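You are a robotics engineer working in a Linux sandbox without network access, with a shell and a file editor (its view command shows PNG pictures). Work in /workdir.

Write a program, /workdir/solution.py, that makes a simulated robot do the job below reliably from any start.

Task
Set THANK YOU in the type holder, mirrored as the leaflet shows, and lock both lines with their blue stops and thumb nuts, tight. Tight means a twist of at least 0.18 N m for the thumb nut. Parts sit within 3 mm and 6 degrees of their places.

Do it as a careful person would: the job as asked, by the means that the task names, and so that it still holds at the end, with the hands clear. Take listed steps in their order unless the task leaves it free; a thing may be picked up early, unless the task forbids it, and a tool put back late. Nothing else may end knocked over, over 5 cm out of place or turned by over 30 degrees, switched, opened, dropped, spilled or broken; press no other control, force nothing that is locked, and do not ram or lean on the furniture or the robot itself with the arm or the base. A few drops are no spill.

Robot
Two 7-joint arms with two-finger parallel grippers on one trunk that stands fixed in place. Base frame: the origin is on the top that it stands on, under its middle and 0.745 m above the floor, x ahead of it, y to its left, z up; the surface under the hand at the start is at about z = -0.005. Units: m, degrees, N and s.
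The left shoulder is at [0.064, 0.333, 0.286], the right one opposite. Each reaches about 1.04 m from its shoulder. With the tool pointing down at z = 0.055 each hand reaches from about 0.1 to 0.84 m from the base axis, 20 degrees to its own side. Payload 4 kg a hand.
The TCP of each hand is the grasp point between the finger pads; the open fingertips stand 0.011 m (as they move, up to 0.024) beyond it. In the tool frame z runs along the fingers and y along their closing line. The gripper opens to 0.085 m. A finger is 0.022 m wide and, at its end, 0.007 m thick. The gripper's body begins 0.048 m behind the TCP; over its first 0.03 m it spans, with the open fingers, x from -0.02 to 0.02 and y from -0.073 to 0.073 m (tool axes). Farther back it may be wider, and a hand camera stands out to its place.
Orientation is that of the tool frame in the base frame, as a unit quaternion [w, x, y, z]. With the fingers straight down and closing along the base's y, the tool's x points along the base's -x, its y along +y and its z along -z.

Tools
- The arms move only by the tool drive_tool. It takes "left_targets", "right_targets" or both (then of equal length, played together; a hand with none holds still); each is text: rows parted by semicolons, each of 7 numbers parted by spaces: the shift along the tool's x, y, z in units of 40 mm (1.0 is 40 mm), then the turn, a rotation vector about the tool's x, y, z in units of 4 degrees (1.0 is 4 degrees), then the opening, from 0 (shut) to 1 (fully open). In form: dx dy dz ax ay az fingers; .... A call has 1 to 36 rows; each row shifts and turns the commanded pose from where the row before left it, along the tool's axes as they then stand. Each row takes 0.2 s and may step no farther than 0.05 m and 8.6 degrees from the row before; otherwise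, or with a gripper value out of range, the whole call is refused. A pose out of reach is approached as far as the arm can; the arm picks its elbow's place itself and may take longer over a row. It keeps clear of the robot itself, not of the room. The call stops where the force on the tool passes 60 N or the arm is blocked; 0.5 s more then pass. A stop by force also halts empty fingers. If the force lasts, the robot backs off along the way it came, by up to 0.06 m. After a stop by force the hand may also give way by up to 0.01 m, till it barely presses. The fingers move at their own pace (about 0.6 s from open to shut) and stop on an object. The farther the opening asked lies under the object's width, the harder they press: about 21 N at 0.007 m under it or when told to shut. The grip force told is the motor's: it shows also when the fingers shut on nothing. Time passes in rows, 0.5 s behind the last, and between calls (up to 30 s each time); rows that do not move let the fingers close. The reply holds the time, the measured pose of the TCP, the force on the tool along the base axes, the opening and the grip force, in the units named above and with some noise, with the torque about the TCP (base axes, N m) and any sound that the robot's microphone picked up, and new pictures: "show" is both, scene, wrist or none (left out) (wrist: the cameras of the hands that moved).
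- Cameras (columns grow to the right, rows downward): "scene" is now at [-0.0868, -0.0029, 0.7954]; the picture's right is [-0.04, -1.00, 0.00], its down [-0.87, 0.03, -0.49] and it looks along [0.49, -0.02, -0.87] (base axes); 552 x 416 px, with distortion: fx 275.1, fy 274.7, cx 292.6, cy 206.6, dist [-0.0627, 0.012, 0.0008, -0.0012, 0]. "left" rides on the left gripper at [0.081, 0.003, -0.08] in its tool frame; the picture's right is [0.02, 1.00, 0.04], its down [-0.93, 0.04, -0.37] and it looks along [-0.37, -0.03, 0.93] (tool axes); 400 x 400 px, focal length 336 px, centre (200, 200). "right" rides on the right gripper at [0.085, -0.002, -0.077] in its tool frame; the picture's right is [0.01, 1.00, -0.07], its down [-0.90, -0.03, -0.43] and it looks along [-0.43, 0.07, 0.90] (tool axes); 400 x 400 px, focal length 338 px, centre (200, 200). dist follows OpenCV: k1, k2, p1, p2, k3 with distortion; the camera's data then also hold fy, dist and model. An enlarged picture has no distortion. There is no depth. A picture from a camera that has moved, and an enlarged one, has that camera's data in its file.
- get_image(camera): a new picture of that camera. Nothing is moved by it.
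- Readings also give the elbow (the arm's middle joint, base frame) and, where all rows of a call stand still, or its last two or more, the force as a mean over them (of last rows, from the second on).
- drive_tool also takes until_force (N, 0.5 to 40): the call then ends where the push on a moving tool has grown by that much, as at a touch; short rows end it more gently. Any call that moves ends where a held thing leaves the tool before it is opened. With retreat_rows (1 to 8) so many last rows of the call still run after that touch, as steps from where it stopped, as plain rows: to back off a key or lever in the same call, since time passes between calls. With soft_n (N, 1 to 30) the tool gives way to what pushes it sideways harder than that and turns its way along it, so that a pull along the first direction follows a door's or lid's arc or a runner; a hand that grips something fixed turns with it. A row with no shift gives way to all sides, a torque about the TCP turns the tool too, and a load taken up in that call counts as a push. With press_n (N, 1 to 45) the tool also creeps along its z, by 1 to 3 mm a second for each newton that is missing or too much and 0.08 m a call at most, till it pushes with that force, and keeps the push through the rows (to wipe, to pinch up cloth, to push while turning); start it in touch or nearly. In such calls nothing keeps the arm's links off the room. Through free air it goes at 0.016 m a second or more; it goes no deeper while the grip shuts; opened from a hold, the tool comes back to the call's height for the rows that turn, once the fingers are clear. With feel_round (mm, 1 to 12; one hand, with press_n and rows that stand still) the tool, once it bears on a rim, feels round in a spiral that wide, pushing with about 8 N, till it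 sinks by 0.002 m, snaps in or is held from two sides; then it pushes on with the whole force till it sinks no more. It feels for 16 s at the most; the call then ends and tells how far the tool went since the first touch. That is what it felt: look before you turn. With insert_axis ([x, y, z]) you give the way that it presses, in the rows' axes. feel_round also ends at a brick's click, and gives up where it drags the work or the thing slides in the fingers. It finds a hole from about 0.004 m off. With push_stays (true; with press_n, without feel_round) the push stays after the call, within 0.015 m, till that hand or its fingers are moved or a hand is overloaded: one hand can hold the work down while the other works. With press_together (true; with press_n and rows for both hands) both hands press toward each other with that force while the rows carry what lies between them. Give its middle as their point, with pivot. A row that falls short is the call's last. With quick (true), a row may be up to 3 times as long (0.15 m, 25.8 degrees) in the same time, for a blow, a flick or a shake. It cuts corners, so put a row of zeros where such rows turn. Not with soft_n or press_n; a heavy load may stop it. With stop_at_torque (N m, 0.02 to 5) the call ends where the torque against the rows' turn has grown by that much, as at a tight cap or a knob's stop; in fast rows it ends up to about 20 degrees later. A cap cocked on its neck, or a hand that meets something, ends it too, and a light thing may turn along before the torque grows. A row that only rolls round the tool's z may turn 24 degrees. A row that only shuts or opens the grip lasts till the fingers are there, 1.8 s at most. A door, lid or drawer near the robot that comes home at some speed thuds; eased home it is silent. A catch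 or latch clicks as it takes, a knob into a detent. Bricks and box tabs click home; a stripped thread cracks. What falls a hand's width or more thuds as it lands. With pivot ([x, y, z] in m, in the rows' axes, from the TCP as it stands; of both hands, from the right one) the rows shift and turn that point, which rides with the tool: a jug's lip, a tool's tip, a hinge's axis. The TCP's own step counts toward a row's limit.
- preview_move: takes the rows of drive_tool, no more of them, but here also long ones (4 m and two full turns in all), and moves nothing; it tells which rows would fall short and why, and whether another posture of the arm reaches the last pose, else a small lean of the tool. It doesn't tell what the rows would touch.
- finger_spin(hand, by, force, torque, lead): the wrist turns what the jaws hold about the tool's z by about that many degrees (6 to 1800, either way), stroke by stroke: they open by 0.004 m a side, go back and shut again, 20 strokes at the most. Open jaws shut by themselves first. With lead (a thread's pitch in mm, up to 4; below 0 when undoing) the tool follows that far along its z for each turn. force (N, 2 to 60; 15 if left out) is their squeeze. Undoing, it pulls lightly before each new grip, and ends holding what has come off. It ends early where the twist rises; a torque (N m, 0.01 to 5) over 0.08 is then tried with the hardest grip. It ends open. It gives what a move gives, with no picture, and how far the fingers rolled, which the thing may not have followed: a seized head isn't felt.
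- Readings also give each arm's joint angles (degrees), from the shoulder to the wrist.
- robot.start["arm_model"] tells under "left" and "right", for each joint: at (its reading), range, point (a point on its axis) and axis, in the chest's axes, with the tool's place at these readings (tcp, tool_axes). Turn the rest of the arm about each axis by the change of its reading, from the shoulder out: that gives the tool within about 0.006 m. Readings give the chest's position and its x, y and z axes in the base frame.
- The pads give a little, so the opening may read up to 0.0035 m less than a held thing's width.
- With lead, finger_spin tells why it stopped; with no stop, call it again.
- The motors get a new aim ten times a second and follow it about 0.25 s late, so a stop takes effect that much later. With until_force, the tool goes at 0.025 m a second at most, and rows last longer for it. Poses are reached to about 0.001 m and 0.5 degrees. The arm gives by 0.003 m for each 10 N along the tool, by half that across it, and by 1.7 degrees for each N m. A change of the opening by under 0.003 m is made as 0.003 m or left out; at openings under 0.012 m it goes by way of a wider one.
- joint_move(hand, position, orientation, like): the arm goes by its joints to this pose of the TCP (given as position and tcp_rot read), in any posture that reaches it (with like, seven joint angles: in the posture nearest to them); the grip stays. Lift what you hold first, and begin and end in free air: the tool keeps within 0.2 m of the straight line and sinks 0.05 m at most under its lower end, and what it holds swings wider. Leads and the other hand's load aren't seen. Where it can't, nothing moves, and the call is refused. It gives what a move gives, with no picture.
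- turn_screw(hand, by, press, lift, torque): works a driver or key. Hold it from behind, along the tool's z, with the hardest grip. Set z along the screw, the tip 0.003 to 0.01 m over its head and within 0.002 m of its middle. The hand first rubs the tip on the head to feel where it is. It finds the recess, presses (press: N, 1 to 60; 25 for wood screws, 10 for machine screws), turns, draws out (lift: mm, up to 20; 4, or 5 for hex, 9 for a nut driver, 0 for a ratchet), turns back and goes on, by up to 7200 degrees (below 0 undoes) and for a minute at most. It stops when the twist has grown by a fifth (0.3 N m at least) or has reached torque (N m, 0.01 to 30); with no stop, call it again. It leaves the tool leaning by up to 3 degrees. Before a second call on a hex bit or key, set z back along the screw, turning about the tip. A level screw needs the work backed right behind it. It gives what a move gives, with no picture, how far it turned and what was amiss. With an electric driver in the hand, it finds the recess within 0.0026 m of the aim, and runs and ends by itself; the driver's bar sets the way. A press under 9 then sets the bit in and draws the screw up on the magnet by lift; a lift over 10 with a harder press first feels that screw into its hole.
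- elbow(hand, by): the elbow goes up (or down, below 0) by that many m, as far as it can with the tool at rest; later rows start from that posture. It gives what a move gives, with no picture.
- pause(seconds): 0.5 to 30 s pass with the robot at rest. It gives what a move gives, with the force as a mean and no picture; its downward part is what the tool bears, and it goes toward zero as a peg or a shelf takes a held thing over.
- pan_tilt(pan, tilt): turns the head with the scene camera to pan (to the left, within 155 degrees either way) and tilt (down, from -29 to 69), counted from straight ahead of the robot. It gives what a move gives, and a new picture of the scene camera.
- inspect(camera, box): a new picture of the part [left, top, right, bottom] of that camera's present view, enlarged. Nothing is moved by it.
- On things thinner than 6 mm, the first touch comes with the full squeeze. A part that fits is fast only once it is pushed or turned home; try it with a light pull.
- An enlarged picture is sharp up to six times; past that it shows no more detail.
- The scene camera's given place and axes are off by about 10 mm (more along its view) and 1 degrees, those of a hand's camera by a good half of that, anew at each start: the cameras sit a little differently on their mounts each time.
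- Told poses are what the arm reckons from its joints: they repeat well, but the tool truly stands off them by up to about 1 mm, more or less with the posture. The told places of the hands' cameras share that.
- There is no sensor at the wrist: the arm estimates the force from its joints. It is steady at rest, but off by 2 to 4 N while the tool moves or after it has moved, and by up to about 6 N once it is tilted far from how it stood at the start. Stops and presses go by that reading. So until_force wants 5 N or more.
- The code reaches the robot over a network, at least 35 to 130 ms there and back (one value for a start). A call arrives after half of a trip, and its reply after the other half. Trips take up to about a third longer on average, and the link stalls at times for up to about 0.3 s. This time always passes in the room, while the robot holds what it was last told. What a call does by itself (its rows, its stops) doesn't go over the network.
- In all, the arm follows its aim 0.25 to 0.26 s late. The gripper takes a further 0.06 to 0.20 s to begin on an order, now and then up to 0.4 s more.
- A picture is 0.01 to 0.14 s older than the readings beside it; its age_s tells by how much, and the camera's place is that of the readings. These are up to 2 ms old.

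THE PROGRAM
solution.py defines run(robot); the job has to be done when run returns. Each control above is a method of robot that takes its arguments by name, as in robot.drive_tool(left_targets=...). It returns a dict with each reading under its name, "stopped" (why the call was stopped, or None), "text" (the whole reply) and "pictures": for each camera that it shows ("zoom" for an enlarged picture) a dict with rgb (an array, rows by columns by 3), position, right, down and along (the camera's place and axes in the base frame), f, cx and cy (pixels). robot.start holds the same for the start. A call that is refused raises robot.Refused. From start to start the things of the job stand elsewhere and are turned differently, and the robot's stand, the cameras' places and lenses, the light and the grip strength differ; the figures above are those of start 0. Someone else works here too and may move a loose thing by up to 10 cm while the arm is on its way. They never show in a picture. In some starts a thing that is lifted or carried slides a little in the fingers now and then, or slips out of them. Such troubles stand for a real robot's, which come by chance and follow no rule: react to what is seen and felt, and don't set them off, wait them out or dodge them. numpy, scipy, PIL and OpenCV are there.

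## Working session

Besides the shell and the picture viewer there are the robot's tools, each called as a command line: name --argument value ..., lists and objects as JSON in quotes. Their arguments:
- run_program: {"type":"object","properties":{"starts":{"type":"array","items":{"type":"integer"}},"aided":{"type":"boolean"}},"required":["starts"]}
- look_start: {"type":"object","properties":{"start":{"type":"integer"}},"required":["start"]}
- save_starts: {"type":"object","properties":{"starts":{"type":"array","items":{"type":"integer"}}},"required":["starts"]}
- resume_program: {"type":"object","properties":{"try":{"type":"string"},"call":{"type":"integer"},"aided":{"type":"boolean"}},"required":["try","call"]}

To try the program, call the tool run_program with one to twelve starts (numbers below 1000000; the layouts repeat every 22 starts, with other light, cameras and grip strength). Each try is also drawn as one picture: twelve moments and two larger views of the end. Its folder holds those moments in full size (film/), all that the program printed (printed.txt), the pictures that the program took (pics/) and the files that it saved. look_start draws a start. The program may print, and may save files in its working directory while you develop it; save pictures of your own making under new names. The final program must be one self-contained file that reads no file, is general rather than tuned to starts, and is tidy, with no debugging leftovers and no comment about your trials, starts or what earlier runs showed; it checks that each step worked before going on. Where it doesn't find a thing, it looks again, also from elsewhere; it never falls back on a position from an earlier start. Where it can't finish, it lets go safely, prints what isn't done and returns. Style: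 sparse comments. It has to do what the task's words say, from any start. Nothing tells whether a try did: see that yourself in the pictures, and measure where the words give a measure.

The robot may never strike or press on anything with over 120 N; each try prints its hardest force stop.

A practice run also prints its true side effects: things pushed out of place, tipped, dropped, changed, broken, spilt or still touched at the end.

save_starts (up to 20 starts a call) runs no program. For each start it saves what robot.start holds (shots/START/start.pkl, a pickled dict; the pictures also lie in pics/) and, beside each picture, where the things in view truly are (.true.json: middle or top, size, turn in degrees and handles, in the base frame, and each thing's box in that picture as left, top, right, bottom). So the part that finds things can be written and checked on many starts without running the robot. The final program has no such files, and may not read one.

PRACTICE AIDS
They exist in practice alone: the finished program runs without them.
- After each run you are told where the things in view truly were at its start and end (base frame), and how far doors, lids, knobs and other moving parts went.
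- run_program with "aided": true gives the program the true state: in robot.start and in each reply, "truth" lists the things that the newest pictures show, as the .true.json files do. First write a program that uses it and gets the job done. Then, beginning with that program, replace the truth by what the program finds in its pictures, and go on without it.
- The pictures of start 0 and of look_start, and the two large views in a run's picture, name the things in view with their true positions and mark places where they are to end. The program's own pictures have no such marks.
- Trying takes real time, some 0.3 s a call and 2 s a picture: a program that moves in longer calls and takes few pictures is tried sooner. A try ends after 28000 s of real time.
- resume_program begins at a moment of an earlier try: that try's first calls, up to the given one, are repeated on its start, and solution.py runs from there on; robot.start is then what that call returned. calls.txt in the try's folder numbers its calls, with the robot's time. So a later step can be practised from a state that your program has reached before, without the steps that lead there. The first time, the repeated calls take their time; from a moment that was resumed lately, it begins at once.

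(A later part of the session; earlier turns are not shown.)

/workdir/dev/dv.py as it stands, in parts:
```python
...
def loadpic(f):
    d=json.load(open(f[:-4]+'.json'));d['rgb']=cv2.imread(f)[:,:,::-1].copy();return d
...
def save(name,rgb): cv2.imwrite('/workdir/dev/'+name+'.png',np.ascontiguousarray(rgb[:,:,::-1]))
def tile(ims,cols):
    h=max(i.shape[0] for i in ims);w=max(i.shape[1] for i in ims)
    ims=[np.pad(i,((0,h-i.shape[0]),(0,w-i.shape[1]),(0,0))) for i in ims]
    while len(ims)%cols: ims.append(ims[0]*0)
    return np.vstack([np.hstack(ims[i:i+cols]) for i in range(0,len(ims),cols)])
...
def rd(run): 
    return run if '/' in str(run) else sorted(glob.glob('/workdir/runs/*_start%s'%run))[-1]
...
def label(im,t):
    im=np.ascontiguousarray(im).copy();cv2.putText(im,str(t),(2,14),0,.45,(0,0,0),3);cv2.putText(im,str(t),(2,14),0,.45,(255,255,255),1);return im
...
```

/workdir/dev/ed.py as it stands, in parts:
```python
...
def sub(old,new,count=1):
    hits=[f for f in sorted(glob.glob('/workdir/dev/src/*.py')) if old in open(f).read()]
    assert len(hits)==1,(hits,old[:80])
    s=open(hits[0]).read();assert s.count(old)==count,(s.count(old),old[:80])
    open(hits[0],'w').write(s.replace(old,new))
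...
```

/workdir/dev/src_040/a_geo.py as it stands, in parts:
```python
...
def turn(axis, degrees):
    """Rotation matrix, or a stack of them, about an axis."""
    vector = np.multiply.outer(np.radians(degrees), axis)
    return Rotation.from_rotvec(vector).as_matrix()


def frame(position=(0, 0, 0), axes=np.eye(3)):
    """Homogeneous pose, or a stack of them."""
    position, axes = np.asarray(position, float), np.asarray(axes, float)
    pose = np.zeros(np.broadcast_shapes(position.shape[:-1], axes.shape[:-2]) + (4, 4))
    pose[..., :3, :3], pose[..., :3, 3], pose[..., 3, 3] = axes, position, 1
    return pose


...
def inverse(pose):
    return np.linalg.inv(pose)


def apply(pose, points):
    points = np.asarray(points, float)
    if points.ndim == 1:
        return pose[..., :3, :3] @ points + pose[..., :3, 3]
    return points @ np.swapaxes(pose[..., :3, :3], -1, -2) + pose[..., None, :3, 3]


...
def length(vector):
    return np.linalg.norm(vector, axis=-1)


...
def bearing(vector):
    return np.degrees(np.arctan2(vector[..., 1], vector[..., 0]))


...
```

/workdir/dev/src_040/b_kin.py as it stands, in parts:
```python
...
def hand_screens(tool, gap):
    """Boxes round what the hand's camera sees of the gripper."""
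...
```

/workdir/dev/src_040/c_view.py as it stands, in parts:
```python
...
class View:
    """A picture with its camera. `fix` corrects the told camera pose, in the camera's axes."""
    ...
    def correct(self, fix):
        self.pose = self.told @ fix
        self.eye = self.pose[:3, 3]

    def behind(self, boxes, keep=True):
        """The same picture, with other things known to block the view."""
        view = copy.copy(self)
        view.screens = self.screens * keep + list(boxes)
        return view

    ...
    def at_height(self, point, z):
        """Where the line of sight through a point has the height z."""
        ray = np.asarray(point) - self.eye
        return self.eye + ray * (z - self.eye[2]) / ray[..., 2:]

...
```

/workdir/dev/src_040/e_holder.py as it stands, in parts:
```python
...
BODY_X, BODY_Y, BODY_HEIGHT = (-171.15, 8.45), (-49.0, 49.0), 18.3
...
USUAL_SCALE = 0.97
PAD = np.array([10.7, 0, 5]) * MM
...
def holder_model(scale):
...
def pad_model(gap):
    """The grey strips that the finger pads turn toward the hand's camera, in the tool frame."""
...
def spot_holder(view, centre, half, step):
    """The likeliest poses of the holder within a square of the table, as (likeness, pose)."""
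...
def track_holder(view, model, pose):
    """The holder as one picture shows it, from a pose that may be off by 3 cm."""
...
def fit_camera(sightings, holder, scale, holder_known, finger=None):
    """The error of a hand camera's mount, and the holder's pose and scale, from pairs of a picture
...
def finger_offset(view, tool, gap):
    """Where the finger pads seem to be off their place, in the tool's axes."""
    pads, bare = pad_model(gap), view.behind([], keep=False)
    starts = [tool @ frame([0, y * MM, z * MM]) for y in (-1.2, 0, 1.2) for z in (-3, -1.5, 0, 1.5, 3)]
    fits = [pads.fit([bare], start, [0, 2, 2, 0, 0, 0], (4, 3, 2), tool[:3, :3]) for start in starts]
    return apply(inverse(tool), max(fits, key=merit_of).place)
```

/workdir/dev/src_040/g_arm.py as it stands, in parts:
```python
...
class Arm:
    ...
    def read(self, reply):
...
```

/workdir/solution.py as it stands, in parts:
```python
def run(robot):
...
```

resume_program --try "040_start123" --call 206

```text
start 123: the program ran to its end; ended at 531 s after 3 calls; force stops 0; side effects: none; picture: runs/042_start123/film.png
truly, at the start (base frame, m): letter t type middle [0.51, -0.749, 0.003], turned -127.0 degrees; letter h type middle [0.458, -0.398, 0.003], turned 118.0 degrees; letter a type middle [0.284, -0.406, 0.003], turned 128.0 degrees; letter n type middle [0.495, -0.6, 0.011], turned 150.0 degrees; letter k type middle [0.345, -0.507, 0.003], turned -60.0 degrees; letter y type middle [0.596, -0.579, 0.003], turned 169.0 degrees; letter o type middle [0.505, -0.465, 0.003], turned 3.0 degrees; letter u type middle [0.38, -0.716, 0.003], turned -152.0 degrees; short spacing block middle [0.323, -0.542, 0.001], turned 136.0 degrees; end stop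 middle [0.371, -0.164, 0.001], turned 61.0 degrees; long spacing block middle [0.29, -0.251, 0.001], turned -67.0 degrees; thumb nut middle [0.303, -0.482, -0.002], turned -159.0 degrees; leaflet middle [0.594, -0.293, 0.115], turned -45.0 degrees; type board middle [0.484, -0.591, -0.004], turned -45.0 degrees
truly, at the end (base frame, m): letter h type middle [0.458, -0.398, 0.003], turned 118.0 degrees; letter a type middle [0.284, -0.406, 0.003], turned 128.0 degrees; letter n type middle [0.495, -0.6, 0.011], turned 150.0 degrees; letter k type middle [0.345, -0.507, 0.003], turned -60.0 degrees; letter o type middle [0.505, -0.465, 0.003], turned 3.0 degrees; short spacing block middle [0.245, -0.253, -0.003], turned -148.0 degrees; end stop middle [0.371, -0.164, 0.001], turned 61.0 degrees; long spacing block middle [0.29, -0.251, 0.001], turned -67.0 degrees; thumb nut middle [0.303, -0.482, -0.002], turned -159.0 degrees; type board middle [0.484, -0.591, -0.004], turned -45.0 degrees; leaflet middle [0.594, -0.293, 0.115], turned -45.0 degrees; leaflet middle [-0.142, 0.546, 0.115], turned -49.0 degrees
528.2 right [0.434, -0.4565, 0.0251] 0.0 27.7 [-1.4, -0.8, 1.2] None
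['time_s: 528.2', "right joints allow a turn about the tool's z of: [190.0, -280.0]", 'chest position: [-0.0001, 0.0001, 0.2856]', 'chest axes: [[1.0, 0.0, 0.0], [0.0, 1.0, 0.0], [0.0, 0.0, 1.0]]', 'head pan, tilt: [-51.9, 49.8]']
529.2 right [0.434, -0.4565, 0.0251] 0.0 27.3 [-1.4, -0.8, 1.2] None
530.2 right [0.434, -0.4565, 0.0251] 0.0 27.8 [-1.3, -0.6, 1.3] None
531.1 right [0.4341, -0.4569, 0.0498] 0.0 27.1 [-0.5, -2.3, -1.4] None
```

resume_program --try "040_start182" --call 350

```text
start 182: the program ran to its end; ended at 830 s after 3 calls; force stops 0; side effects: th k on the floor; picture: runs/043_start182/film.png
truly, at the start (base frame, m): letter t type middle [0.264, 0.387, 0.005], turned -84.0 degrees; letter h type middle [0.073, 0.607, 0.005], turned -67.0 degrees; letter a type middle [0.024, 0.544, 0.005], turned -83.0 degrees; letter k type middle [0.314, 0.314, 0.005], turned 16.0 degrees; letter y type middle [0.308, 0.408, 0.005], turned 80.0 degrees; letter o type middle [0.292, 0.591, 0.005], turned -58.0 degrees; end stop middle [0.221, -0.146, 0.003], turned 111.0 degrees; long spacing block middle [0.097, 0.101, 0.003], turned 47.0 degrees; end stop middle [0.067, 0.195, 0.003], turned 166.0 degrees; thumb nut middle [0.313, 0.019, -0.001], turned -28.0 degrees; thumb nut middle [0.212, 0.096, -0.001], turned 99.0 degrees; type board middle [0.167, 0.498, -0.003], turned 95.0 degrees
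truly, at the end (base frame, m): letter t type middle [0.118, 0.309, 0.016], turned 95.0 degrees; letter h type middle [0.119, 0.294, 0.016], turned 94.0 degrees; letter a type middle [0.121, 0.277, 0.016], turned 94.0 degrees; letter n type middle [0.123, 0.26, 0.016], turned -86.0 degrees; letter y type middle [0.308, 0.408, 0.005], turned 80.0 degrees; letter o type middle [0.292, 0.591, 0.005], turned -58.0 degrees; letter u type middle [0.347, -0.11, 0.004], turned -140.0 degrees; end stop middle [0.221, -0.146, 0.003], turned 111.0 degrees; long spacing block middle [0.165, 0.317, 0.014], turned -86.0 degrees; end stop middle [0.067, 0.195, 0.003], turned 166.0 degrees; thumb nut middle [0.313, 0.019, -0.001], turned -28.0 degrees; thumb nut middle [0.212, 0.096, -0.001], turned 99.0 degrees; type board middle [0.167, 0.498, -0.003], turned 95.0 degrees; leaflet middle [-0.022, -0.776, 0.134], turned 95.0 degrees
827.3 left [0.3177, 0.5975, 0.0862] 0.0 19.2 [2.9, -0.5, -1.4] stopped in row 12 (left hand): the held thing left the tool; the commanded pose is now the measured one
['time_s: 827.3', "left joints allow a turn about the tool's z of: [190.0, -290.0]", 'chest position: [0.0001, 0.0002, 0.2858]', 'chest axes: [[1.0, -0.0001, 0.0], [0.0001, 1.0, 0.0], [0.0, 0.0, 1.0]]', 'head pan, tilt: [22.8, 65.2]', 'heard: thud']
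828.3 left [0.3176, 0.5976, 0.0861] 0.0 19.1 [2.1, -0.2, -1.0] None
829.2 left [0.3177, 0.5976, 0.0862] 0.0 19.5 [2.2, -0.2, -1.2] None
830.2 left [0.3206, 0.5971, 0.1105] 0.0 19.1 [1.5, -1.5, -0.8] None
```

```bash
cd /workdir && cp dev/final_040.py solution.py && sed -n '/def confirm_holder/,/def overlook/p' dev/src/i_look.py; sed -n '/^def spot_holder/,$p' dev/src/e_holder.py | sed -n '20,200p'; sed -n 70,93p dev/src/d_edges.py
```

```text
    def confirm_holder(self, middle):
        for arm in sorted(self.arms, key=lambda arm: abs(length(middle - arm.base) - 0.42)):
            self.use(arm)
            for distances, size in (([0.48, 0.52], 0.04), ([0.56, 0.52, 0.6], 0.015)):
                if self.look(middle, distances, size=size):
                    view = self.photo()
                    rough = spot_holder(view, middle, 0.06, 0.002)[0][1]
                    found = track_holder(view, holder_model(USUAL_SCALE), rough)
                    if found.share > 0.7:
                        middle = view.at_height(apply(found.pose, HOLDER_MIDDLE), middle[2])
                        axes = turn(Z, bearing(found.pose[:, 0]))
                        self.world.holder = frame(middle, axes) @ frame(-HOLDER_MIDDLE)
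                        return True
        return False

    def find_leaflet(self):
        """Looks beside the holder for the leaflet, which stands tall, and gives the pictures."""
        for side in turn(Z, [0, 180, 90, -90]):
            axes, views = self.world.holder[:3, :3] @ side, []
            for along in (-0.08, 0.02, 0.12):
                target = apply(self.world.holder, HOLDER_MIDDLE) + axes @ [along, 0.25, 0.12]
                if self.look(target, [0.5, 0.45, 0.4], axes @ [0, 0.6, -1], size=0.06):
                    views.append(self.photo())
            if self.note_leaflet(views, 0, 0.02):
                return views
        return []

    def note_leaflet(self, views, table, margin):
        for view in views:
            view.correct(self.arm.fix)
        found = find_leaflet(views, table)
        if found:
            self.world.leaflet = [(pose, half + margin) for pose, half in leaflet_boxes(*found)]
        return found

    def calibrate(self):
        """Learns how the working arm's camera truly sits, from views of the holder and the fingers."""
        arm, world, shots = self.arm, self.world, []
        arm.gap = 0.035
        for heading, distance, aside, slant in CALIBRATION_VIEWS:
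            target = apply(world.holder, HOLDER_MIDDLE + [*aside, 0])
            if self.look(target, [distance, distance + 0.05], world.holder[:3, :3] @ [*slant, -1], heading):
                shots.append((self.photo().behind(world.part_boxes()), arm.pose, arm.opening))
        holder, scale, finger = world.holder, world.scale, None
        for with_fingers in (False, False, True, True):
            if with_fingers:
                offset = np.median([finger_offset(*shot) for shot in shots], 0)
                if length(offset) < 3 * MM:
                    finger = apply(inverse(arm.told_mount), PAD), apply(inverse(arm.mount()), PAD + offset)
            sightings = [(view, track_holder(view, holder_model(scale), holder)) for view, _, _ in shots]
            sightings = [pair for pair in sightings if pair[1].share > 0.68]
            if len(sightings) < 2:
                raise Setback("the holder does not show clearly")
            arm.fix, holder, scale = fit_camera(sightings, holder, scale, bool(world.slots), finger)
            for view, _, _ in shots:
                view.correct(arm.fix)
        arm.holder = holder
        return scale

    def get_bearings(self):
        world = self.world
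        first_view = next(self.scene_views())
        self.get_ready()
        self.find_holder(first_view)
        leaflet_views = self.find_leaflet()
        world.table = 0.05
        world.scale = retry(self.calibrate, 2)
        world.holder, world.holder_model = self.arm.holder, holder_model(world.scale)
        world.table = world.holder[2, 3] - BODY_HEIGHT * world.scale * MM
        self.note_leaflet(leaflet_views, world.table, 0.003)
        world.shapes = make_shapes(world.scale)
        world.slots = make_slots(world.shapes, world.scale)
        world.map = TableMap(apply(world.holder, HOLDER_MIDDLE) * [1, 1, 0] + world.table * Z)
        self.survey(world.all_found, self.likely_cells(), 0.42)

    def likely_cells(self, beyond=0.0):
        """Weights for the search: high on the stretch of table along the holder."""
        world = self.world
        x, y, _ = np.moveaxis(apply(inverse(world.holder), world.map.cells) - HOLDER_MIDDLE, -1, 0)
        weights = np.where((abs(x) < 0.46) & (abs(y + 0.03) < 0.24), 1.2 - world.map.range, beyond)
        fixed = Obstacles(-1, world.leaflet, world.rods(self.arm))
        return weights * (world.map.range < 0.64) * (fixed.distance(world.map.cells + 0.01 * Z) > 0.02)

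    def survey(self, satisfied, weights, distance):
        """Looks over the weighted cells of the table for parts, till it is satisfied."""
        cells, weights = self.world.map.cells[::2, ::2] + 0.012 * Z, weights[::2, ::2].copy()
        skipped, doubtful = np.zeros(weights.shape, bool), []
        self.arm.gap = 0.02
        for _ in range(16):
            demand = ndimage.gaussian_filter(weights, 5, mode="constant") * (weights > 0) * ~skipped
            if satisfied() or demand.max() < 0.004:
                break
            target = cells[np.unravel_index(np.argmax(demand), demand.shape)]
            skipped |= length(cells - target) < 0.05
            if self.overlook(target, distance, cells[weights > 0], weights[weights > 0]):
                view = self.photo()
                self.world.map.update(view)
                self.world.board = self.world.map.board()
                weights[view.sees(cells[..., None, :] + 0.018 * CUBE[1::6], 8).all(-1)] = 0
                for point in self.new_things(view, target):
                    if not satisfied() and sum(length(point - other) < 0.015 for other in doubtful) < 3:
                        doubtful += [point] * (not self.examine(point))
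        return satisfied()

    def new_things(self, view, target):
        """Where a picture shows something unknown; a second pass masks the known things next to it."""
        world, points = self.world, []
        for masked in (False, True):
            known = world.part_boxes() + moved(world.holder, world.holder_model.boxes)
            for point in small_things(view.behind(known * masked), target):
                sight = view.at_height(point, point[2] + np.array([[-6], [0], [8]]) * MM)
                if (view.sees(point + 6 * MM * CUBE[1::6]).all() and length(point - world.holder[:3, 3]) < 0.7
                        and Obstacles(-1, world.part_boxes()).distance(sight).min() > 5 * MM
                        and not world.over_holder(point, -0.012)
                        and all(length(point - other) > 0.01 for other in points)):
                    points.append(point)
                    yield point

    def overlook(self, target, distance, cells, weights):
        pose = frame(middles[row, column], turn(Z, headings[k])) @ frame(-HOLDER_MIDDLE)
        found.append((float(likeness[k, row, column]), pose))
        likeness[:, length(middles - middles[row, column]) < 0.08] = 0
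    return found


def track_holder(view, model, pose):
    """The holder as one picture shows it, from a pose that may be off by 3 cm."""
    middle = apply(pose, HOLDER_MIDDLE)
    edges = EdgeMap(view, middle, 0.03)
    starts = [edges.slide(model, shifted(pose, (view.eye - middle) * share)).pose
              for share in (-0.05, 0, 0.05)]
    return max((model.fit([view], start, [15, 15, 15, 3, 3, 4], (8, 6, 5, 4, 3, 2)) for start in starts),
               key=merit_of)


def fit_camera(sightings, holder, scale, holder_known, finger=None):
    """The error of a hand camera's mount, and the holder's pose and scale, from pairs of a picture
    and the holder as it shows there. `finger` is one point as told and as seen, in the camera's axes."""
    marks, seen = holder_model(1.0).strokes[::6, 0], []
    for view, sighting in sightings:
        points = apply(sighting.pose, sighting.shape.strokes[::6, 0])
        seen.append((view, marks[view.sees(points)], view.project(points[view.sees(points)])))
    doubt = [1.5 * MM] * 3 + [0, 0, 0.003, 0] if holder_known else [0.03] * 3 + [0, 0, 0.1, 0.1]
    spreads = np.array([8 * MM] * 3 + [0.015] * 3 + doubt + ([0.4 * MM] * 3 + [8e-4] * 3) * len(seen))

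    def misses(scaled):
        values, rows = scaled * spreads, [scaled]
        for (view, points, pixels), slack in zip(seen, values[13:].reshape(-1, 6)):
            view.correct(nudge(values) @ nudge(slack))
            drawn = view.project(apply(holder @ nudge(values[6:]), points * (scale + values[12])))
            rows.append((drawn - pixels).ravel() / 0.4)
        if finger:
            rows.append(np.cross(apply(inverse(nudge(values)), finger[0]), unit(finger[1])) / (0.08 * MM))
        return np.concatenate(rows)

    values = least_squares(misses, np.zeros(len(spreads)), loss="soft_l1", f_scale=2).x * spreads
    return nudge(values), holder @ nudge(values[6:]), scale + values[12]


def finger_offset(view, tool, gap):
    """Where the finger pads seem to be off their place, in the tool's axes."""
    pads, bare = pad_model(gap), view.behind([], keep=False)
    starts = [tool @ frame([0, y * MM, z * MM]) for y in (-1.2, 0, 1.2) for z in (-3, -1.5, 0, 1.5, 3)]
    fits = [pads.fit([bare], start, [0, 2, 2, 0, 0, 0], (4, 3, 2), tool[:3, :3]) for start in starts]
    return apply(inverse(tool), max(fits, key=merit_of).place)
    def fit(self, views, pose, spreads, reaches=(6, 4, 3, 2), axes=np.eye(3)):
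        """Moves the model onto the edges in the pictures. The spreads tell how far it is
        expected to shift (mm) along the axes and to turn (degrees) about them."""
        spreads = np.concatenate([np.multiply(spreads[:3], MM), np.radians(spreads[3:])])
        pivot = frame(pose[:3, 3], axes)
        inner, values = inverse(pivot) @ pose, np.zeros(6)
        for reach in reaches:
            poses = np.array([pivot @ nudge((values + 1e-3 * step) * spreads) @ inner
                              for step in np.eye(7, 6, -1)])
            equations = []
            for view in views:
                points, pixels, normal, offset, contrast = self.match(view, poses[0], reach)
                slopes = np.sum((view.project(apply(poses[1:], points)) - pixels) * normal, -1).T / 1e-3
                equations.append((slopes, offset, clearness(contrast)))
            slopes, offset, weight = map(np.concatenate, zip(*equations))
            change = np.zeros(6)
            for width in (reach, reach / 2, reach / 3):
                trust = weight / (1 + ((offset - slopes @ change) / width) ** 2) ** 2
                change = np.linalg.solve(slopes.T @ (slopes * trust[:, None]) + np.eye(6),
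                                         slopes.T @ (offset * trust) - values)
            values = values + change
        return self.rate(views, pivot @ nudge(values * spreads) @ inner)
```

```bash
cd /workdir && sed -n 1,78p dev/src/c_view.py | grep -n "def \|self\.[a-z_, .]* =" | head -30; ls runs/040_start123/pics | grep right.png | tr '\n' ' '; cat > dev/t42.py <<'EOF'
exec(open('/workdir/dev/dv.py').read())
def calib_shots(run):
    d=rd(run)
    fs=[f for f in sorted(glob.glob(d+'/pics/*.png')) if not os.path.basename(f).startswith('000') and 'scene' not in f]
    fs=fs[:next(i for i,f in enumerate(fs) if 'zoom' in f)]
    return fs
if __name__=='__main__':
    fs=calib_shots(sys.argv[1]);ims=[]
    for f in fs:
        p=loadpic(f);print(os.path.basename(f),np.round(p['position'],3),np.round(p['along'],2))
        ims.append(label(cv2.resize(p['rgb'],(300,300)),os.path.basename(f)[:3]))
    save('a',tile(ims,4))
EOF
python3 dev/t42.py /workdir/runs/040_start123
```

```text
7:    def __init__(self, picture, fix=np.eye(4), screens=()):
8:        self.rgb = np.asarray(picture["rgb"], np.uint8)
9:        self.height, self.width = self.rgb.shape[:2]
11:        self.told = frame(picture["position"], Rotation.from_matrix(axes).as_matrix())
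12:        self.focal = np.array([picture["f"], picture.get("fy", picture["f"])], float)
13:        self.centre = np.array([picture["cx"], picture["cy"]], float) - 0.5
14:        self.distortion = picture.get("dist")
15:        self.screens = list(screens)
16:        self._tones = {}
19:    def correct(self, fix):
20:        self.pose = self.told @ fix
21:        self.eye = self.pose[:3, 3]
23:    def behind(self, boxes, keep=True):
29:    def project(self, points):
37:    def shows(self, pixels, margin=2):
40:    def sees(self, points, margin=4):
43:    def rays(self, pixels):
47:    def at_height(self, point, z):
52:    def pixels_per_m(self, point):
55:    def tones(self, blur):
62:    def rectified(self, points):
68:def sample(image, pixels):
74:def level_grid(centre, half, step):
000_right.png 015_right.png 017_right.png 020_right.png 022_right.png 026_right.png 028_right.png 031_right.png 033_right.png 036_right.png 038_right.png 041_right.png 071_right.png 099_right.png 171_right.png 015_right.png [ 0.417 -0.41   0.484] [-0.23  0.11 -0.97]
017_right.png [ 0.312 -0.357  0.564] [ 0.32  0.46 -0.83]
020_right.png [ 0.343 -0.418  0.554] [ 0.4   0.43 -0.81]
022_right.png [ 0.383 -0.476  0.549] [ 0.47  0.39 -0.79]
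026_right.png [ 0.373 -0.393  0.251] [-0.07  0.   -1.  ]
028_right.png [ 0.325 -0.273  0.322] [-0.13 -0.23 -0.96]
031_right.png [ 0.386 -0.477  0.232] [-0.35  0.32 -0.88]
033_right.png [ 0.397 -0.348  0.241] [-0.32 -0.18 -0.93]
036_right.png [ 0.344 -0.488  0.325] [ 0.03  0.2  -0.98]
038_right.png [ 0.357 -0.349  0.248] [-0.18 -0.17 -0.97]
041_right.png [ 0.385 -0.277  0.386] [-0.15 -0.45 -0.88]
```

View /workdir/dev/a.png

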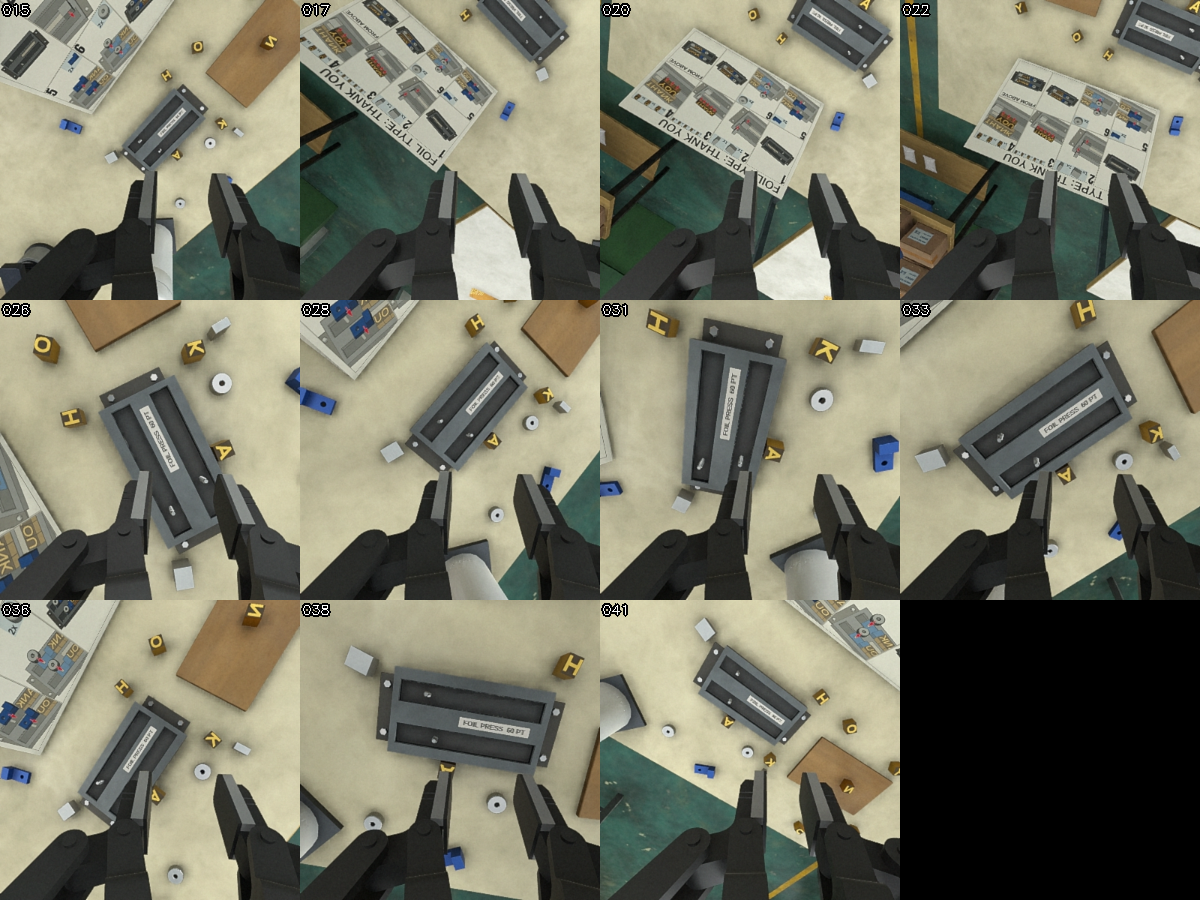

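```bash
cd /workdir && ls shots | tr '\n' ' '; python3 - <<'EOF'
import json,glob
f=sorted(glob.glob('/workdir/shots/13/pics/*.true.json'));print(f)
print(str(json.load(open(f[-1])))[:700])
EOF
cat > dev/t43.py <<'EOF'
exec(open('/workdir/dev/t42.py').read().split("if __name__")[0])
from multiprocessing import Pool
def true_table(layout):
    zs=[]
    for f in glob.glob(f'/workdir/shots/{layout}/pics/*.true.json'):
        j=json.load(open(f)); j=j if isinstance(j,list) else j.get('things',j)
        zs+=[t['centre'][2]-t['size'][2]/2 for t in j if 'spacing' in t['name'] or 'nut' in t['name']]
    return np.median(zs) if zs else np.nan
def load(run):
    layout=int(run.split('start')[1])%22
    st=pickle.load(open(f'/workdir/shots/{layout}/start.pkl','rb'))
    fs=calib_shots(run); side=fs[-1][:-4].split('_')[-1]
    tool0=frame(st[side+'_position'],Rotation.from_quat(np.roll(st[side+'_tcp_rot'],-1)).as_matrix())
    mount=inverse(tool0)@View(loadpic(f'{run}/pics/000_{side}.png')).told
    vs=[View(loadpic(f)) for f in fs[:-1]]
    vs=[v for v in vs[-6:] if v.eye[2]<0.40]
    shots=[(v.behind(hand_screens(v.told@inverse(mount),0.035)),v.told@inverse(mount),0.035) for v in vs]
    best=None
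    for v,_,_ in shots[:3]:
        mid=v.at_height(apply(v.pose,Z),0.012)
        f=track_holder(v,holder_model(USUAL_SCALE),spot_holder(v,mid,0.09,0.003)[0][1])
        if best is None or f.share>best[0].share: best=f,v
    f,v=best
    holder=frame(v.at_height(apply(f.pose,HOLDER_MIDDLE),0.012),turn(Z,bearing(f.pose[:,0])))@frame(-HOLDER_MIDDLE)
    return layout,mount,shots,holder
def one(run):
    try:
        layout,mount,shots,holder=load(run)
        scale,finger,fix,out=USUAL_SCALE,None,np.eye(4),[]
        for wf in (False,False,True,True):
            if wf:
                offset=np.median([finger_offset(*s) for s in shots],0); out.append(f'off{np.round(offset[1:]*1e3,1)}')
                if length(offset)<3*MM: finger=apply(inverse(mount),PAD),apply(inverse(mount@fix),PAD+offset)
            s=[(v,track_holder(v,holder_model(scale),holder)) for v,_,_ in shots]
            s=[p for p in s if p[1].share>0.68]
            fix,holder,scale=fit_camera(s,holder,scale,False,finger)
            for v,_,_ in shots: v.correct(fix)
            err=(holder[2,3]-BODY_HEIGHT*scale*MM-true_table(layout))*1e3
            out.append(f'n{len(s)} e{err:.1f}')
        return abs(err),f"{run[14:]} {' '.join(out[1:])} sc{scale:.3f} fix{np.round(fix[:3,3]*1e3,1)}"
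    except Exception as e: return 99,f'{run} {e!r}'
if __name__=='__main__':
    runs=[r for r in sorted(glob.glob('/workdir/runs/0[2-4]*_start*')) if r[14:17] in '024 025 026 027 028 029 030 035 036 040']
    with Pool(os.cpu_count()) as p: R=p.map(one,runs,1)
    R=[r for r in R if np.isfinite(r[0])]
    print(len(R),np.percentile([r[0] for r in R],[50,80,90,95]))
    for r in sorted(R)[-12:]: print(r[1])
EOF
nproc; OMP_NUM_THREADS=1 timeout 550 python3 dev/t43.py
```

```text
0 1 10 11 12 13 14 15 16 17 18 19 2 20 21 22 23 24 25 26 27 28 29 3 30 31 32 33 34 35 36 37 38 39 4 40 41 42 43 44 45 46 47 48 49 5 50 51 52 53 54 55 56 57 58 59 6 60 61 62 63 64 65 66 67 68 69 7 70 71 72 73 74 75 76 77 78 79 8 81 82 83 84 9 ['/workdir/shots/13/pics/000_left.true.json', '/workdir/shots/13/pics/000_right.true.json', '/workdir/shots/13/pics/000_scene.true.json']
{'time_s': 0.0, 'things': [{'name': 'letter t type', 'centre': [0.51, -0.749, 0.003], 'size': [0.015, 0.021, 0.023], 'yaw': -127.0, 'tilt': 0, 'foot_top_z': [-0.008, 0.015]}, {'name': 'letter h type', 'centre': [0.458, -0.398, 0.003], 'size': [0.016, 0.021, 0.023], 'yaw': 118.0, 'tilt': 0, 'foot_top_z': [-0.008, 0.015], 'box': [233, 188, 239, 195]}, {'name': 'letter a type', 'centre': [0.284, -0.406, 0.003], 'size': [0.018, 0.021, 0.023], 'yaw': 128.0, 'tilt': 0, 'foot_top_z': [-0.008, 0.015], 'box': [263, 211, 269, 218]}, {'name': 'letter n type', 'centre': [0.495, -0.6, 0.011], 'size': [0.017, 0.021, 0.023], 'yaw': 150.0, 'tilt': 0, 'foot_top_z': [0.0, 0.023], 'box': [261, 159, 267, 166]},
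2
77 [1.0806 2.2314 2.9881 3.6439]
028_start38 n6 e2.0 off[ 0.6 -0.1] n6 e2.0 off[1.6 0.9] n6 e2.5 sc0.915 fix[-10.5  -0.5   5.6]
035_start119 n6 e1.0 off[-0.5  1.8] n6 e2.1 off[-0.4  0.6] n6 e2.5 sc0.991 fix[-0.1  1.2 -4.2]
029_start89 n6 e2.1 off[1.1 0.8] n6 e2.5 off[0.  0.1] n6 e2.5 sc0.927 fix[-2.2 -1.8 -8.7]
029_start103 n6 e-3.0 off[-1.2  3. ] n6 e-3.0 off[-1.2  2.8] n6 e-3.0 sc0.911 fix[-8.4 -3.2  7.4]
029_start106 n0 e3.0 off[-1.4 -2.6] n0 e3.0 off[-0.9 -3. ] n0 e3.0 sc0.970 fix[ 1.7 -1.   2.1]
040_start126 n6 e2.7 off[0.8 3. ] n6 e2.7 off[0.3 2.5] n6 e3.4 sc0.908 fix[0.3 0.5 3.3]
028_start50 n6 e3.6 off[-1.2 -3. ] n6 e3.6 off[-1.2 -3. ] n6 e3.5 sc0.954 fix[  6.4   3.2 -13.4]
029_start93 n6 e3.7 off[-1.2 -3. ] n6 e3.6 off[-1.2 -3. ] n6 e3.6 sc0.962 fix[ -0.    3.1 -12.7]
029_start108 n0 e-4.0 off[-0.7 -3. ] n0 e-4.0 off[-0.7 -3. ] n0 e-4.0 sc0.970 fix[0. 0. 0.]
040_start123 n6 e5.5 off[-1.1  1.6] n6 e5.7 off[-1.3  2.6] n6 e6.2 sc0.968 fix[-8.9  8.2 -5.2]
/workdir/runs/025_start8 FileNotFoundError(2, 'No such file or directory')
/workdir/runs/027_start28 StopIteration()
```

```bash
cd /workdir && sed -n '/^class TableMap/,/^def small/p' dev/src/f_room.py; sed -n 1,14p dev/src/e_holder.py; cat > dev/e.py <<'EOF'
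from ed import *
sub('''def fit_camera(sightings, holder, scale, holder_known, finger=None):
    """The error of a hand camera's mount, and the holder's pose and scale, from pairs of a picture
    and the holder as it shows there. `finger` is one point as told and as seen, in the camera's axes."""''',
'''def fit_camera(sightings, holder, scale, doubt, finger=None):
    """The error of a hand camera's mount, and the holder's pose and scale within their doubt, from pairs of
    a picture and the holder as it shows there. `finger` is a point as told and as seen by the camera."""''')
sub('''    doubt = [1.5 * MM] * 3 + [0, 0, 0.003, 0] if holder_known else [0.03] * 3 + [0, 0, 0.1, 0.1]
''','')
EOF
python3 dev/e.py; cat > dev/t44.py <<'EOF'
exec(open('/workdir/dev/t43.py').read().split("def one(run)")[0])
def one(run):
    try:
        layout,mount,shots,holder=load(run)
        scale,finger,fix,out=USUAL_SCALE,None,np.eye(4),[]
        doubt=[0.03]*3+[0,0,.1,.1]
        for stage in range(5):
            if stage==2:
                holder=holder.copy(); e=holder[2,3]; holder[2,3]=true_table(layout)+BODY_HEIGHT*scale*MM; doubt[2]=0; e-=holder[2,3]
            if stage>2:
                offset=np.median([finger_offset(*s) for s in shots],0); out.append(offset[1:]*1e3)
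                if length(offset)<3*MM: finger=apply(inverse(mount),PAD),apply(inverse(mount@fix),PAD+offset)
            s=[(v,track_holder(v,holder_model(scale),holder)) for v,_,_ in shots]
            s=[p for p in s if p[1].share>0.68]
            assert len(s)>1
            fix,holder,scale=fit_camera(s,holder,scale,doubt,finger)
            for v,_,_ in shots: v.correct(fix)
        pads=pad_model(0.035)
        sh=np.median([pads.fit([v.behind([],keep=False)],t,[0,.5,.5,0,0,0],(2,2),t[:3,:3]).share for v,t,_ in shots])
        return length(out[0]),length(out[1]),sh,f"{run[14:]} e{e*1e3:.1f} {np.round(out,1).tolist()} sh{sh:.2f} sc{scale:.3f} fix{np.round(fix[:3,3]*1e3,1)}"
    except Exception as e: return None
if __name__=='__main__':
    runs=[r for r in sorted(glob.glob('/workdir/runs/0[2-4]*_start*')) if r[14:17] in '024 025 026 027 028 029 030 035 036 040']
    with Pool(2) as p: R=[r for r in p.map(one,runs,1) if r]
    print(len(R),np.percentile([r[:3] for r in R],[10,50,80,90,95],axis=0).T)
    for r in sorted(R)[-14:]+[r for r in R if '123' in r[3]]: print(r[3])
EOF
OMP_NUM_THREADS=1 timeout 570 python3 dev/t44.py
```

```text
class TableMap:
    """Where round the holder the table has been seen bare, and where the type board lies."""

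    STEP = 0.01

    def __init__(self, centre):
        self.cells = level_grid(centre, 0.66, self.STEP)
        self.range = length(self.cells - centre)
        self.bare, self.brown = np.zeros((2, *self.range.shape), bool)

    def update(self, view):
        seen = view.sees(self.cells)
        known = seen & (self.bare if self.bare.any() else abs(self.range - 0.17) < 0.05)
        if known.sum() < 60:
            return
        tones = sample(view.tones(1.5), view.project(self.cells))
        red, green, blue = np.moveaxis(tones - np.median(tones[known], 0), -1, 0)
        plain = (abs(red - green) < 0.05) & (abs(blue - green) < 0.08) & (abs(green) < 0.4)
        self.bare[seen] = plain[seen]
        self.brown[seen] = ((red - green > 0.08) & (red - blue > 0.1))[seen]

    def surrounds(self, point):
        """Whether bare table has been seen on all sides of a point."""
        ways = (self.cells - point)[ndimage.binary_opening(self.bare, np.ones((2, 2)))]
        sides = np.sort(bearing(ways[length(ways) < 0.14]))
        return len(sides) > 20 and np.diff(sides, append=sides[0] + 360).max() < 170

    def room(self):
        """How far the bare table reaches round each cell."""
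        return ndimage.distance_transform_edt(self.bare) * self.STEP

    def board(self):
        patches = ndimage.binary_opening(self.brown & (self.range < 0.5), np.ones((4, 4)))
        labels, count = ndimage.label(patches)
        boxes = []
        for label in range(1, count + 1):
            patch = self.cells[labels == label]
            middle, sides, heading = cv2.minAreaRect(patch[:, :2].astype(np.float32))
            if 0.07 < max(sides) < 0.3:
                x, y = np.array(sides) / 2 + 2 * MM
                pose = frame([*middle, patch[0, 2]], turn(Z, heading))
                boxes.append(box((-x, x), (-y, y), (0, BOARD_HEIGHT + 1.5 * MM), pose))
        return boxes


def printed_points(views):
    """Points in space whose marks are recognised in two of the pictures."""
    sift, points = cv2.SIFT_create(contrastThreshold=0.02), [np.zeros((0, 3))]
    marks = [(view, *sift.detectAndCompute(cv2.cvtColor(view.rgb, cv2.COLOR_RGB2GRAY), None))
             for view in views]
    for (one, spots, looks), (two, others, likes) in itertools.combinations(marks, 2):
        if min(len(spots), len(others)) < 2 or length(one.eye - two.eye) < 0.04:
            continue
        pairs = [(spots[a.queryIdx].pt, others[a.trainIdx].pt)
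                 for a, b in cv2.BFMatcher().knnMatch(looks, likes, k=2) if a.distance < 0.75 * b.distance]
        pairs = np.reshape(pairs, (-1, 2, 2))
        first, second = one.rays(pairs[:, 0]), two.rays(pairs[:, 1])
        normal = np.cross(first, second)
        reach = np.sum(np.cross(two.eye - one.eye, second) * normal, 1) / np.sum(normal ** 2, 1)
        meet = (abs(unit(normal) @ (two.eye - one.eye)) < 6 * MM) & (reach > 0.16)
        points.append((one.eye + first * reach[:, None])[meet])
    return np.concatenate(points)


def find_leaflet(views, table):
    """The leaflet's frame (in the middle of its foot, x along it, y up the sheet) and width."""
    points = printed_points(views) - table * Z
    points = points[(points[:, 2] > 0.03) & (points[:, 2] < 0.33)]
    if len(points) < 25:
        return None
    sheets = turn(Z, np.arange(0, 360, 1.0)) @ turn(X, 90 - LEAFLET_LEAN)
    depths = sheets[:, :, 2] @ points.T
    middles = np.median(depths, 1, keepdims=True)
    support = np.exp(-((depths - middles) / 0.006) ** 2)
    best = np.argmax(support.sum(1))
    if support[best].sum() < 20:
        return None
    along, up, normal = sheets[best].T
    sheet = frame(middles[best] * (normal - up * normal[2] / up[2]) + table * Z, sheets[best])
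    marks = points[support[best] > 0.3] @ along

    # The sheet is ruled into four by two panels under a title.
    xs, ys = np.median(marks) + np.arange(-0.45, 0.45, 2 * MM), np.arange(0.02, 0.4, 2 * MM)
    grid = apply(sheet, np.stack(np.broadcast_arrays(xs, ys[:, None], 0), -1))
    tones = [sample(view.tones(0.9), view.project(grid)) for view in views]
    seen = np.array([view.sees(grid) for view in views])

    def ruled(order, within, axis):
        slopes = np.clip([length(cv2.Sobel(tone, -1, *order)) / 0.4 for tone in tones], 0, 1)
        clarity = np.sum(slopes * within, (0, axis)) / (within.sum((0, axis)) + 20)
        clarity = ndimage.gaussian_filter1d(clarity, 2)
        return clarity - ndimage.median_filter(clarity, 21)

    columns = ruled((1, 0), seen & (ys[:, None] < 0.27), 1)
    rows = ruled((0, 1), seen & (abs(xs - np.median(marks)) < 0.2), 2)
    middle, width = (v.reshape(-1, 1) for v in np.meshgrid(xs[100:-100:2], np.arange(0.33, 0.52, 0.004)))
    score = (np.interp(middle + width * np.linspace(-0.49, 0.49, 5), xs, columns) @ [2, 1, 1, 1, 2]
             + np.interp(width * [0.335, LEAFLET_ASPECT], ys, rows) @ [1, 2]
             + 6 * np.mean(abs(marks - middle) < width / 2, 1))
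    return sheet @ frame(middle[np.argmax(score)] * X), width[np.argmax(score), 0]


def leaflet_boxes(sheet, width):
    """The sheet, and the stand behind it."""
    half, height = width / 2 + 0.012, width * LEAFLET_ASPECT + 0.015
    flat = sheet @ frame(axes=turn(X, LEAFLET_LEAN - 90))
    return [box((-half, half), (0, height), (-0.012, 0.002), sheet),
            box((-half + 0.012, half - 0.012), (0.005, 0.46 * width), (0, 0.005), flat)]


# ---------------------------------------------------------------- the holder
# Its frame lies on its top, between the channels' closed ends; x points away from the studs
# and y toward the first line. Sizes are nominal, in mm, and are scaled to what is seen.

CHANNEL_Y, CHANNEL_WIDTH, CHANNEL_LENGTH, CHANNEL_DEPTH = (24.5, -24.5), 22.8, 162.7, 7.0
CHAMFER_WIDTH, CHAMFER_DEPTH = 1.0, 1.8
STUD_X, STUD_TOP = (-131.3, -115.9), 12.2
BODY_X, BODY_Y, BODY_HEIGHT = (-171.15, 8.45), (-49.0, 49.0), 18.3
FLANGE_X, FLANGE_Y = (-185.0, 22.0), (-39.0, 39.0)
LABEL_X, LABEL_Y = (-91.85, -9.85), (-5.85, 5.85)
HOLDER_MIDDLE = np.array([-79 * MM, 0, 0])
USUAL_SCALE = 0.97
71 [[0.4725 2.6699 3.2311 3.2809 3.4342]
 [0.0578 3.0027 3.2311 3.456  3.9866]
 [0.     0.1476 0.8335 0.9214 0.9272]]
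028_start50 e3.6 [[-1.2, -3.0], [-1.2, -3.0]] sh0.00 sc0.952 fix[ 6.2  2.3 -9.8]
027_start32 e1.4 [[-1.2, -3.0], [-1.2, -3.0]] sh0.00 sc1.010 fix[ 1.8 -0.9  1.5]
027_start33 e2.5 [[-1.2, -3.0], [-1.2, -3.0]] sh0.00 sc0.956 fix[ 0.6 -0.2 -2.7]
035_start112 e0.3 [[-1.2, -3.0], [-1.2, -3.0]] sh0.00 sc1.001 fix[-4.  -1.9 -3.6]
035_start118 e2.2 [[-1.2, -3.0], [-1.2, -3.0]] sh0.00 sc1.007 fix[0.6 0.2 2.2]
028_start55 e1.5 [[-1.2, -3.0], [-1.2, -3.0]] sh0.00 sc0.957 fix[-6.2 -0.7  4.6]
027_start22 e2.1 [[-1.2, -3.0], [-1.2, -2.8]] sh0.15 sc0.995 fix[ 8.1  1.6 14.7]
030_start89 e1.8 [[1.4, 3.1], [1.4, 3.1]] sh0.26 sc0.922 fix[-0.8 -2.7 -4.9]
027_start35 e0.5 [[1.2, -3.1], [1.1, -3.2]] sh0.06 sc0.972 fix[-4.4 -2.2 -7. ]
035_start113 e-0.1 [[1.7, -3.0], [1.7, -3.3]] sh0.12 sc0.922 fix[-3.7  5.6 -4.5]
040_start143 e2.2 [[-1.4, -3.1], [-1.4, -3.2]] sh0.08 sc0.963 fix[0.6 0.9 3.4]
029_start89 e2.1 [[1.2, 3.2], [1.2, 3.2]] sh0.27 sc0.922 fix[-0.9 -2.7 -4.8]
028_start38 e2.0 [[0.1, -3.6], [0.2, -4.1]] sh0.18 sc0.910 fix[-7.8 -1.9  9.4]
035_start110 e0.1 [[-0.1, 3.8], [-0.1, 4.2]] sh0.15 sc0.996 fix[1.1 5.4 2.2]
040_start123 e5.5 [[-0.2, 3.2], [-0.2, 3.9]] sh0.01 sc0.966 fix[-8.1  6.1  1. ]
```

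save_starts --starts '[110,111,112,113,114,115,116,117,118,119,120,121,122,123,125,126,128,129,130,131]'

```text
shots/110: start.pkl, pics/000_scene.true.json, pics/000_right.true.json, pics/000_left.true.json
shots/111: start.pkl, pics/000_scene.true.json, pics/000_right.true.json, pics/000_left.true.json
shots/112: start.pkl, pics/000_scene.true.json, pics/000_right.true.json, pics/000_left.true.json
shots/113: start.pkl, pics/000_scene.true.json, pics/000_right.true.json, pics/000_left.true.json
shots/114: start.pkl, pics/000_scene.true.json, pics/000_right.true.json, pics/000_left.true.json
shots/115: start.pkl, pics/000_scene.true.json, pics/000_right.true.json, pics/000_left.true.json
shots/116: start.pkl, pics/000_scene.true.json, pics/000_right.true.json, pics/000_left.true.json
shots/117: start.pkl, pics/000_scene.true.json, pics/000_right.true.json, pics/000_left.true.json
shots/118: start.pkl, pics/000_scene.true.json, pics/000_right.true.json, pics/000_left.true.json
shots/119: start.pkl, pics/000_scene.true.json, pics/000_right.true.json, pics/000_left.true.json
shots/120: start.pkl, pics/000_scene.true.json, pics/000_right.true.json, pics/000_left.true.json
shots/121: start.pkl, pics/000_scene.true.json, pics/000_right.true.json, pics/000_left.true.json
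shots/122: start.pkl, pics/000_scene.true.json, pics/000_right.true.json, pics/000_left.true.json
shots/123: start.pkl, pics/000_scene.true.json, pics/000_right.true.json, pics/000_left.true.json
shots/125: start.pkl, pics/000_scene.true.json, pics/000_right.true.json, pics/000_left.true.json
shots/126: start.pkl, pics/000_scene.true.json, pics/000_right.true.json, pics/000_left.true.json
shots/128: start.pkl, pics/000_scene.true.json, pics/000_right.true.json, pics/000_left.true.json
shots/129: start.pkl, pics/000_scene.true.json, pics/000_right.true.json, pics/000_left.true.json
shots/130: start.pkl, pics/000_scene.true.json, pics/000_right.true.json, pics/000_left.true.json
shots/131: start.pkl, pics/000_scene.true.json, pics/000_right.true.json, pics/000_left.true.json
```

```bash
cd /workdir && sed -i "s#shots/{layout}/start.pkl#shots/{run.split(\"start\")[1]}/start.pkl#" dev/t43.py && sed -i 's/fit_camera(s,holder,scale,False,finger)/fit_camera(s,holder,scale,[0.03]*3+[0,0,.1,.1],finger)/; s/return 99,/return np.nan,/' dev/t43.py && OMP_NUM_THREADS=1 timeout 280 python3 dev/t43.py | cut -c1-130 && OMP_NUM_THREADS=1 timeout 290 python3 dev/t44.py
```

```text
58 [0.6023 1.1525 1.3759 1.9943]
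026_start11 n6 e2.6 off[-0.4 -2.3] n6 e1.2 off[-0.  -0.1] n6 e1.2 sc0.956 fix[-2.6  3.  -5.6]
028_start38 n6 e2.4 off[-0.1 -2.1] n6 e1.2 off[-0.3 -0. ] n6 e1.2 sc0.905 fix[-6.3 -2.6  9.6]
035_start119 n6 e1.2 off[0.5 0.1] n6 e1.1 off[0. 0.] n6 e1.2 sc0.986 fix[-0.8  0.7 -1.5]
027_start32 n6 e1.7 off[ 0.  -0.9] n6 e1.2 off[0. 0.] n6 e1.2 sc1.006 fix[ 1.3 -0.6  1.4]
030_start8 n6 e1.1 off[0.5 0.1] n6 e1.3 off[ 0. -0.] n6 e1.3 sc1.009 fix[-3.1  1.5  9.7]
035_start118 n6 e2.2 off[ 0.2 -1.6] n6 e1.3 off[0. 0.] n6 e1.4 sc1.005 fix[0.3 0.3 1.3]
035_start115 n6 e2.0 off[ 0.5 -0.9] n6 e1.4 off[ 0. -0.] n6 e1.4 sc0.958 fix[-3.7 -0.7  5.4]
028_start33 n6 e2.3 off[ 0. -1.] n6 e1.8 off[ 0. -0.] n6 e1.8 sc0.955 fix[-0.2  0.5 -4. ]
027_start33 n6 e2.6 off[ 0.1 -1.1] n6 e1.9 off[ 0. -0.] n6 e2.0 sc0.953 fix[-0.3  0.7 -3.6]
028_start50 n6 e3.3 off[-0.2 -1.6] n6 e2.2 off[-0.1 -0. ] n6 e2.2 sc0.950 fix[  6.5   2.5 -11.2]
040_start126 n6 e3.0 off[ 0.3 -3.2] n6 e3.0 off[ 0.3 -3.2] n6 e3.0 sc0.905 fix[0.8 0.6 4.8]
040_start123 n6 e5.9 off[ 0.3 -4.3] n6 e5.8 off[ 0.2 -4.3] n6 e5.7 sc0.967 fix[-8.2  6.6 -4.7]
58 [[0.3251 0.7132 1.1561 1.4449 1.6542]
 [0.014  0.0535 0.1508 0.2603 0.3242]
 [0.5548 0.9215 0.9369 0.9462 0.9592]]
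035_start116 e1.4 [[0.4, -0.9], [0.0, 0.0]] sh0.96 sc0.949 fix[-0.3 -5.  -3. ]
040_start130 e0.6 [[0.2, -1.0], [0.0, -0.0]] sh0.93 sc0.919 fix[ 0.8 -4.2 -2.5]
035_start119 e1.2 [[0.5, 1.1], [0.1, -0.0]] sh0.86 sc0.987 fix[-0.8  0.9 -0.7]
035_start115 e2.0 [[0.6, 1.1], [0.0, 0.0]] sh0.93 sc0.962 fix[-3.7 -0.7  5.5]
035_start117 e0.5 [[-1.1, 0.7], [0.4, 0.2]] sh0.53 sc0.974 fix[ 2.7  1.4 -0.5]
026_start19 e0.3 [[0.5, 1.3], [0.1, 0.1]] sh0.56 sc0.910 fix[ 6.6 -4.4  3.5]
040_start123 e5.9 [[-1.0, -1.0], [0.1, -0.1]] sh0.55 sc0.961 fix[-7.2  5.   2.4]
027_start33 e2.6 [[0.2, 1.4], [0.3, -0.0]] sh0.67 sc0.961 fix[-0.5  0.4 -4.4]
028_start33 e2.3 [[0.3, 1.4], [0.3, -0.0]] sh0.59 sc0.962 fix[-0.6  0.3 -4.8]
030_start8 e1.1 [[0.6, 1.3], [0.1, -0.1]] sh0.90 sc1.012 fix[-3.   1.6  9.9]
028_start50 e3.3 [[-0.3, 1.6], [-0.0, 0.0]] sh0.96 sc0.957 fix[  6.4   2.6 -11. ]
026_start2 e-0.4 [[0.5, 2.0], [0.0, -0.2]] sh0.90 sc1.003 fix[10.3  1.8 -5. ]
030_start2 e-0.4 [[0.4, 2.0], [-0.0, -0.2]] sh0.88 sc1.004 fix[10.3  1.8 -5.3]
026_start16 e0.2 [[-0.3, -2.1], [-0.0, 1.5]] sh0.83 sc0.906 fix[-5.3 -4.6  5.6]
040_start123 e5.9 [[-1.0, -1.0], [0.1, -0.1]] sh0.55 sc0.961 fix[-7.2  5.   2.4]
```

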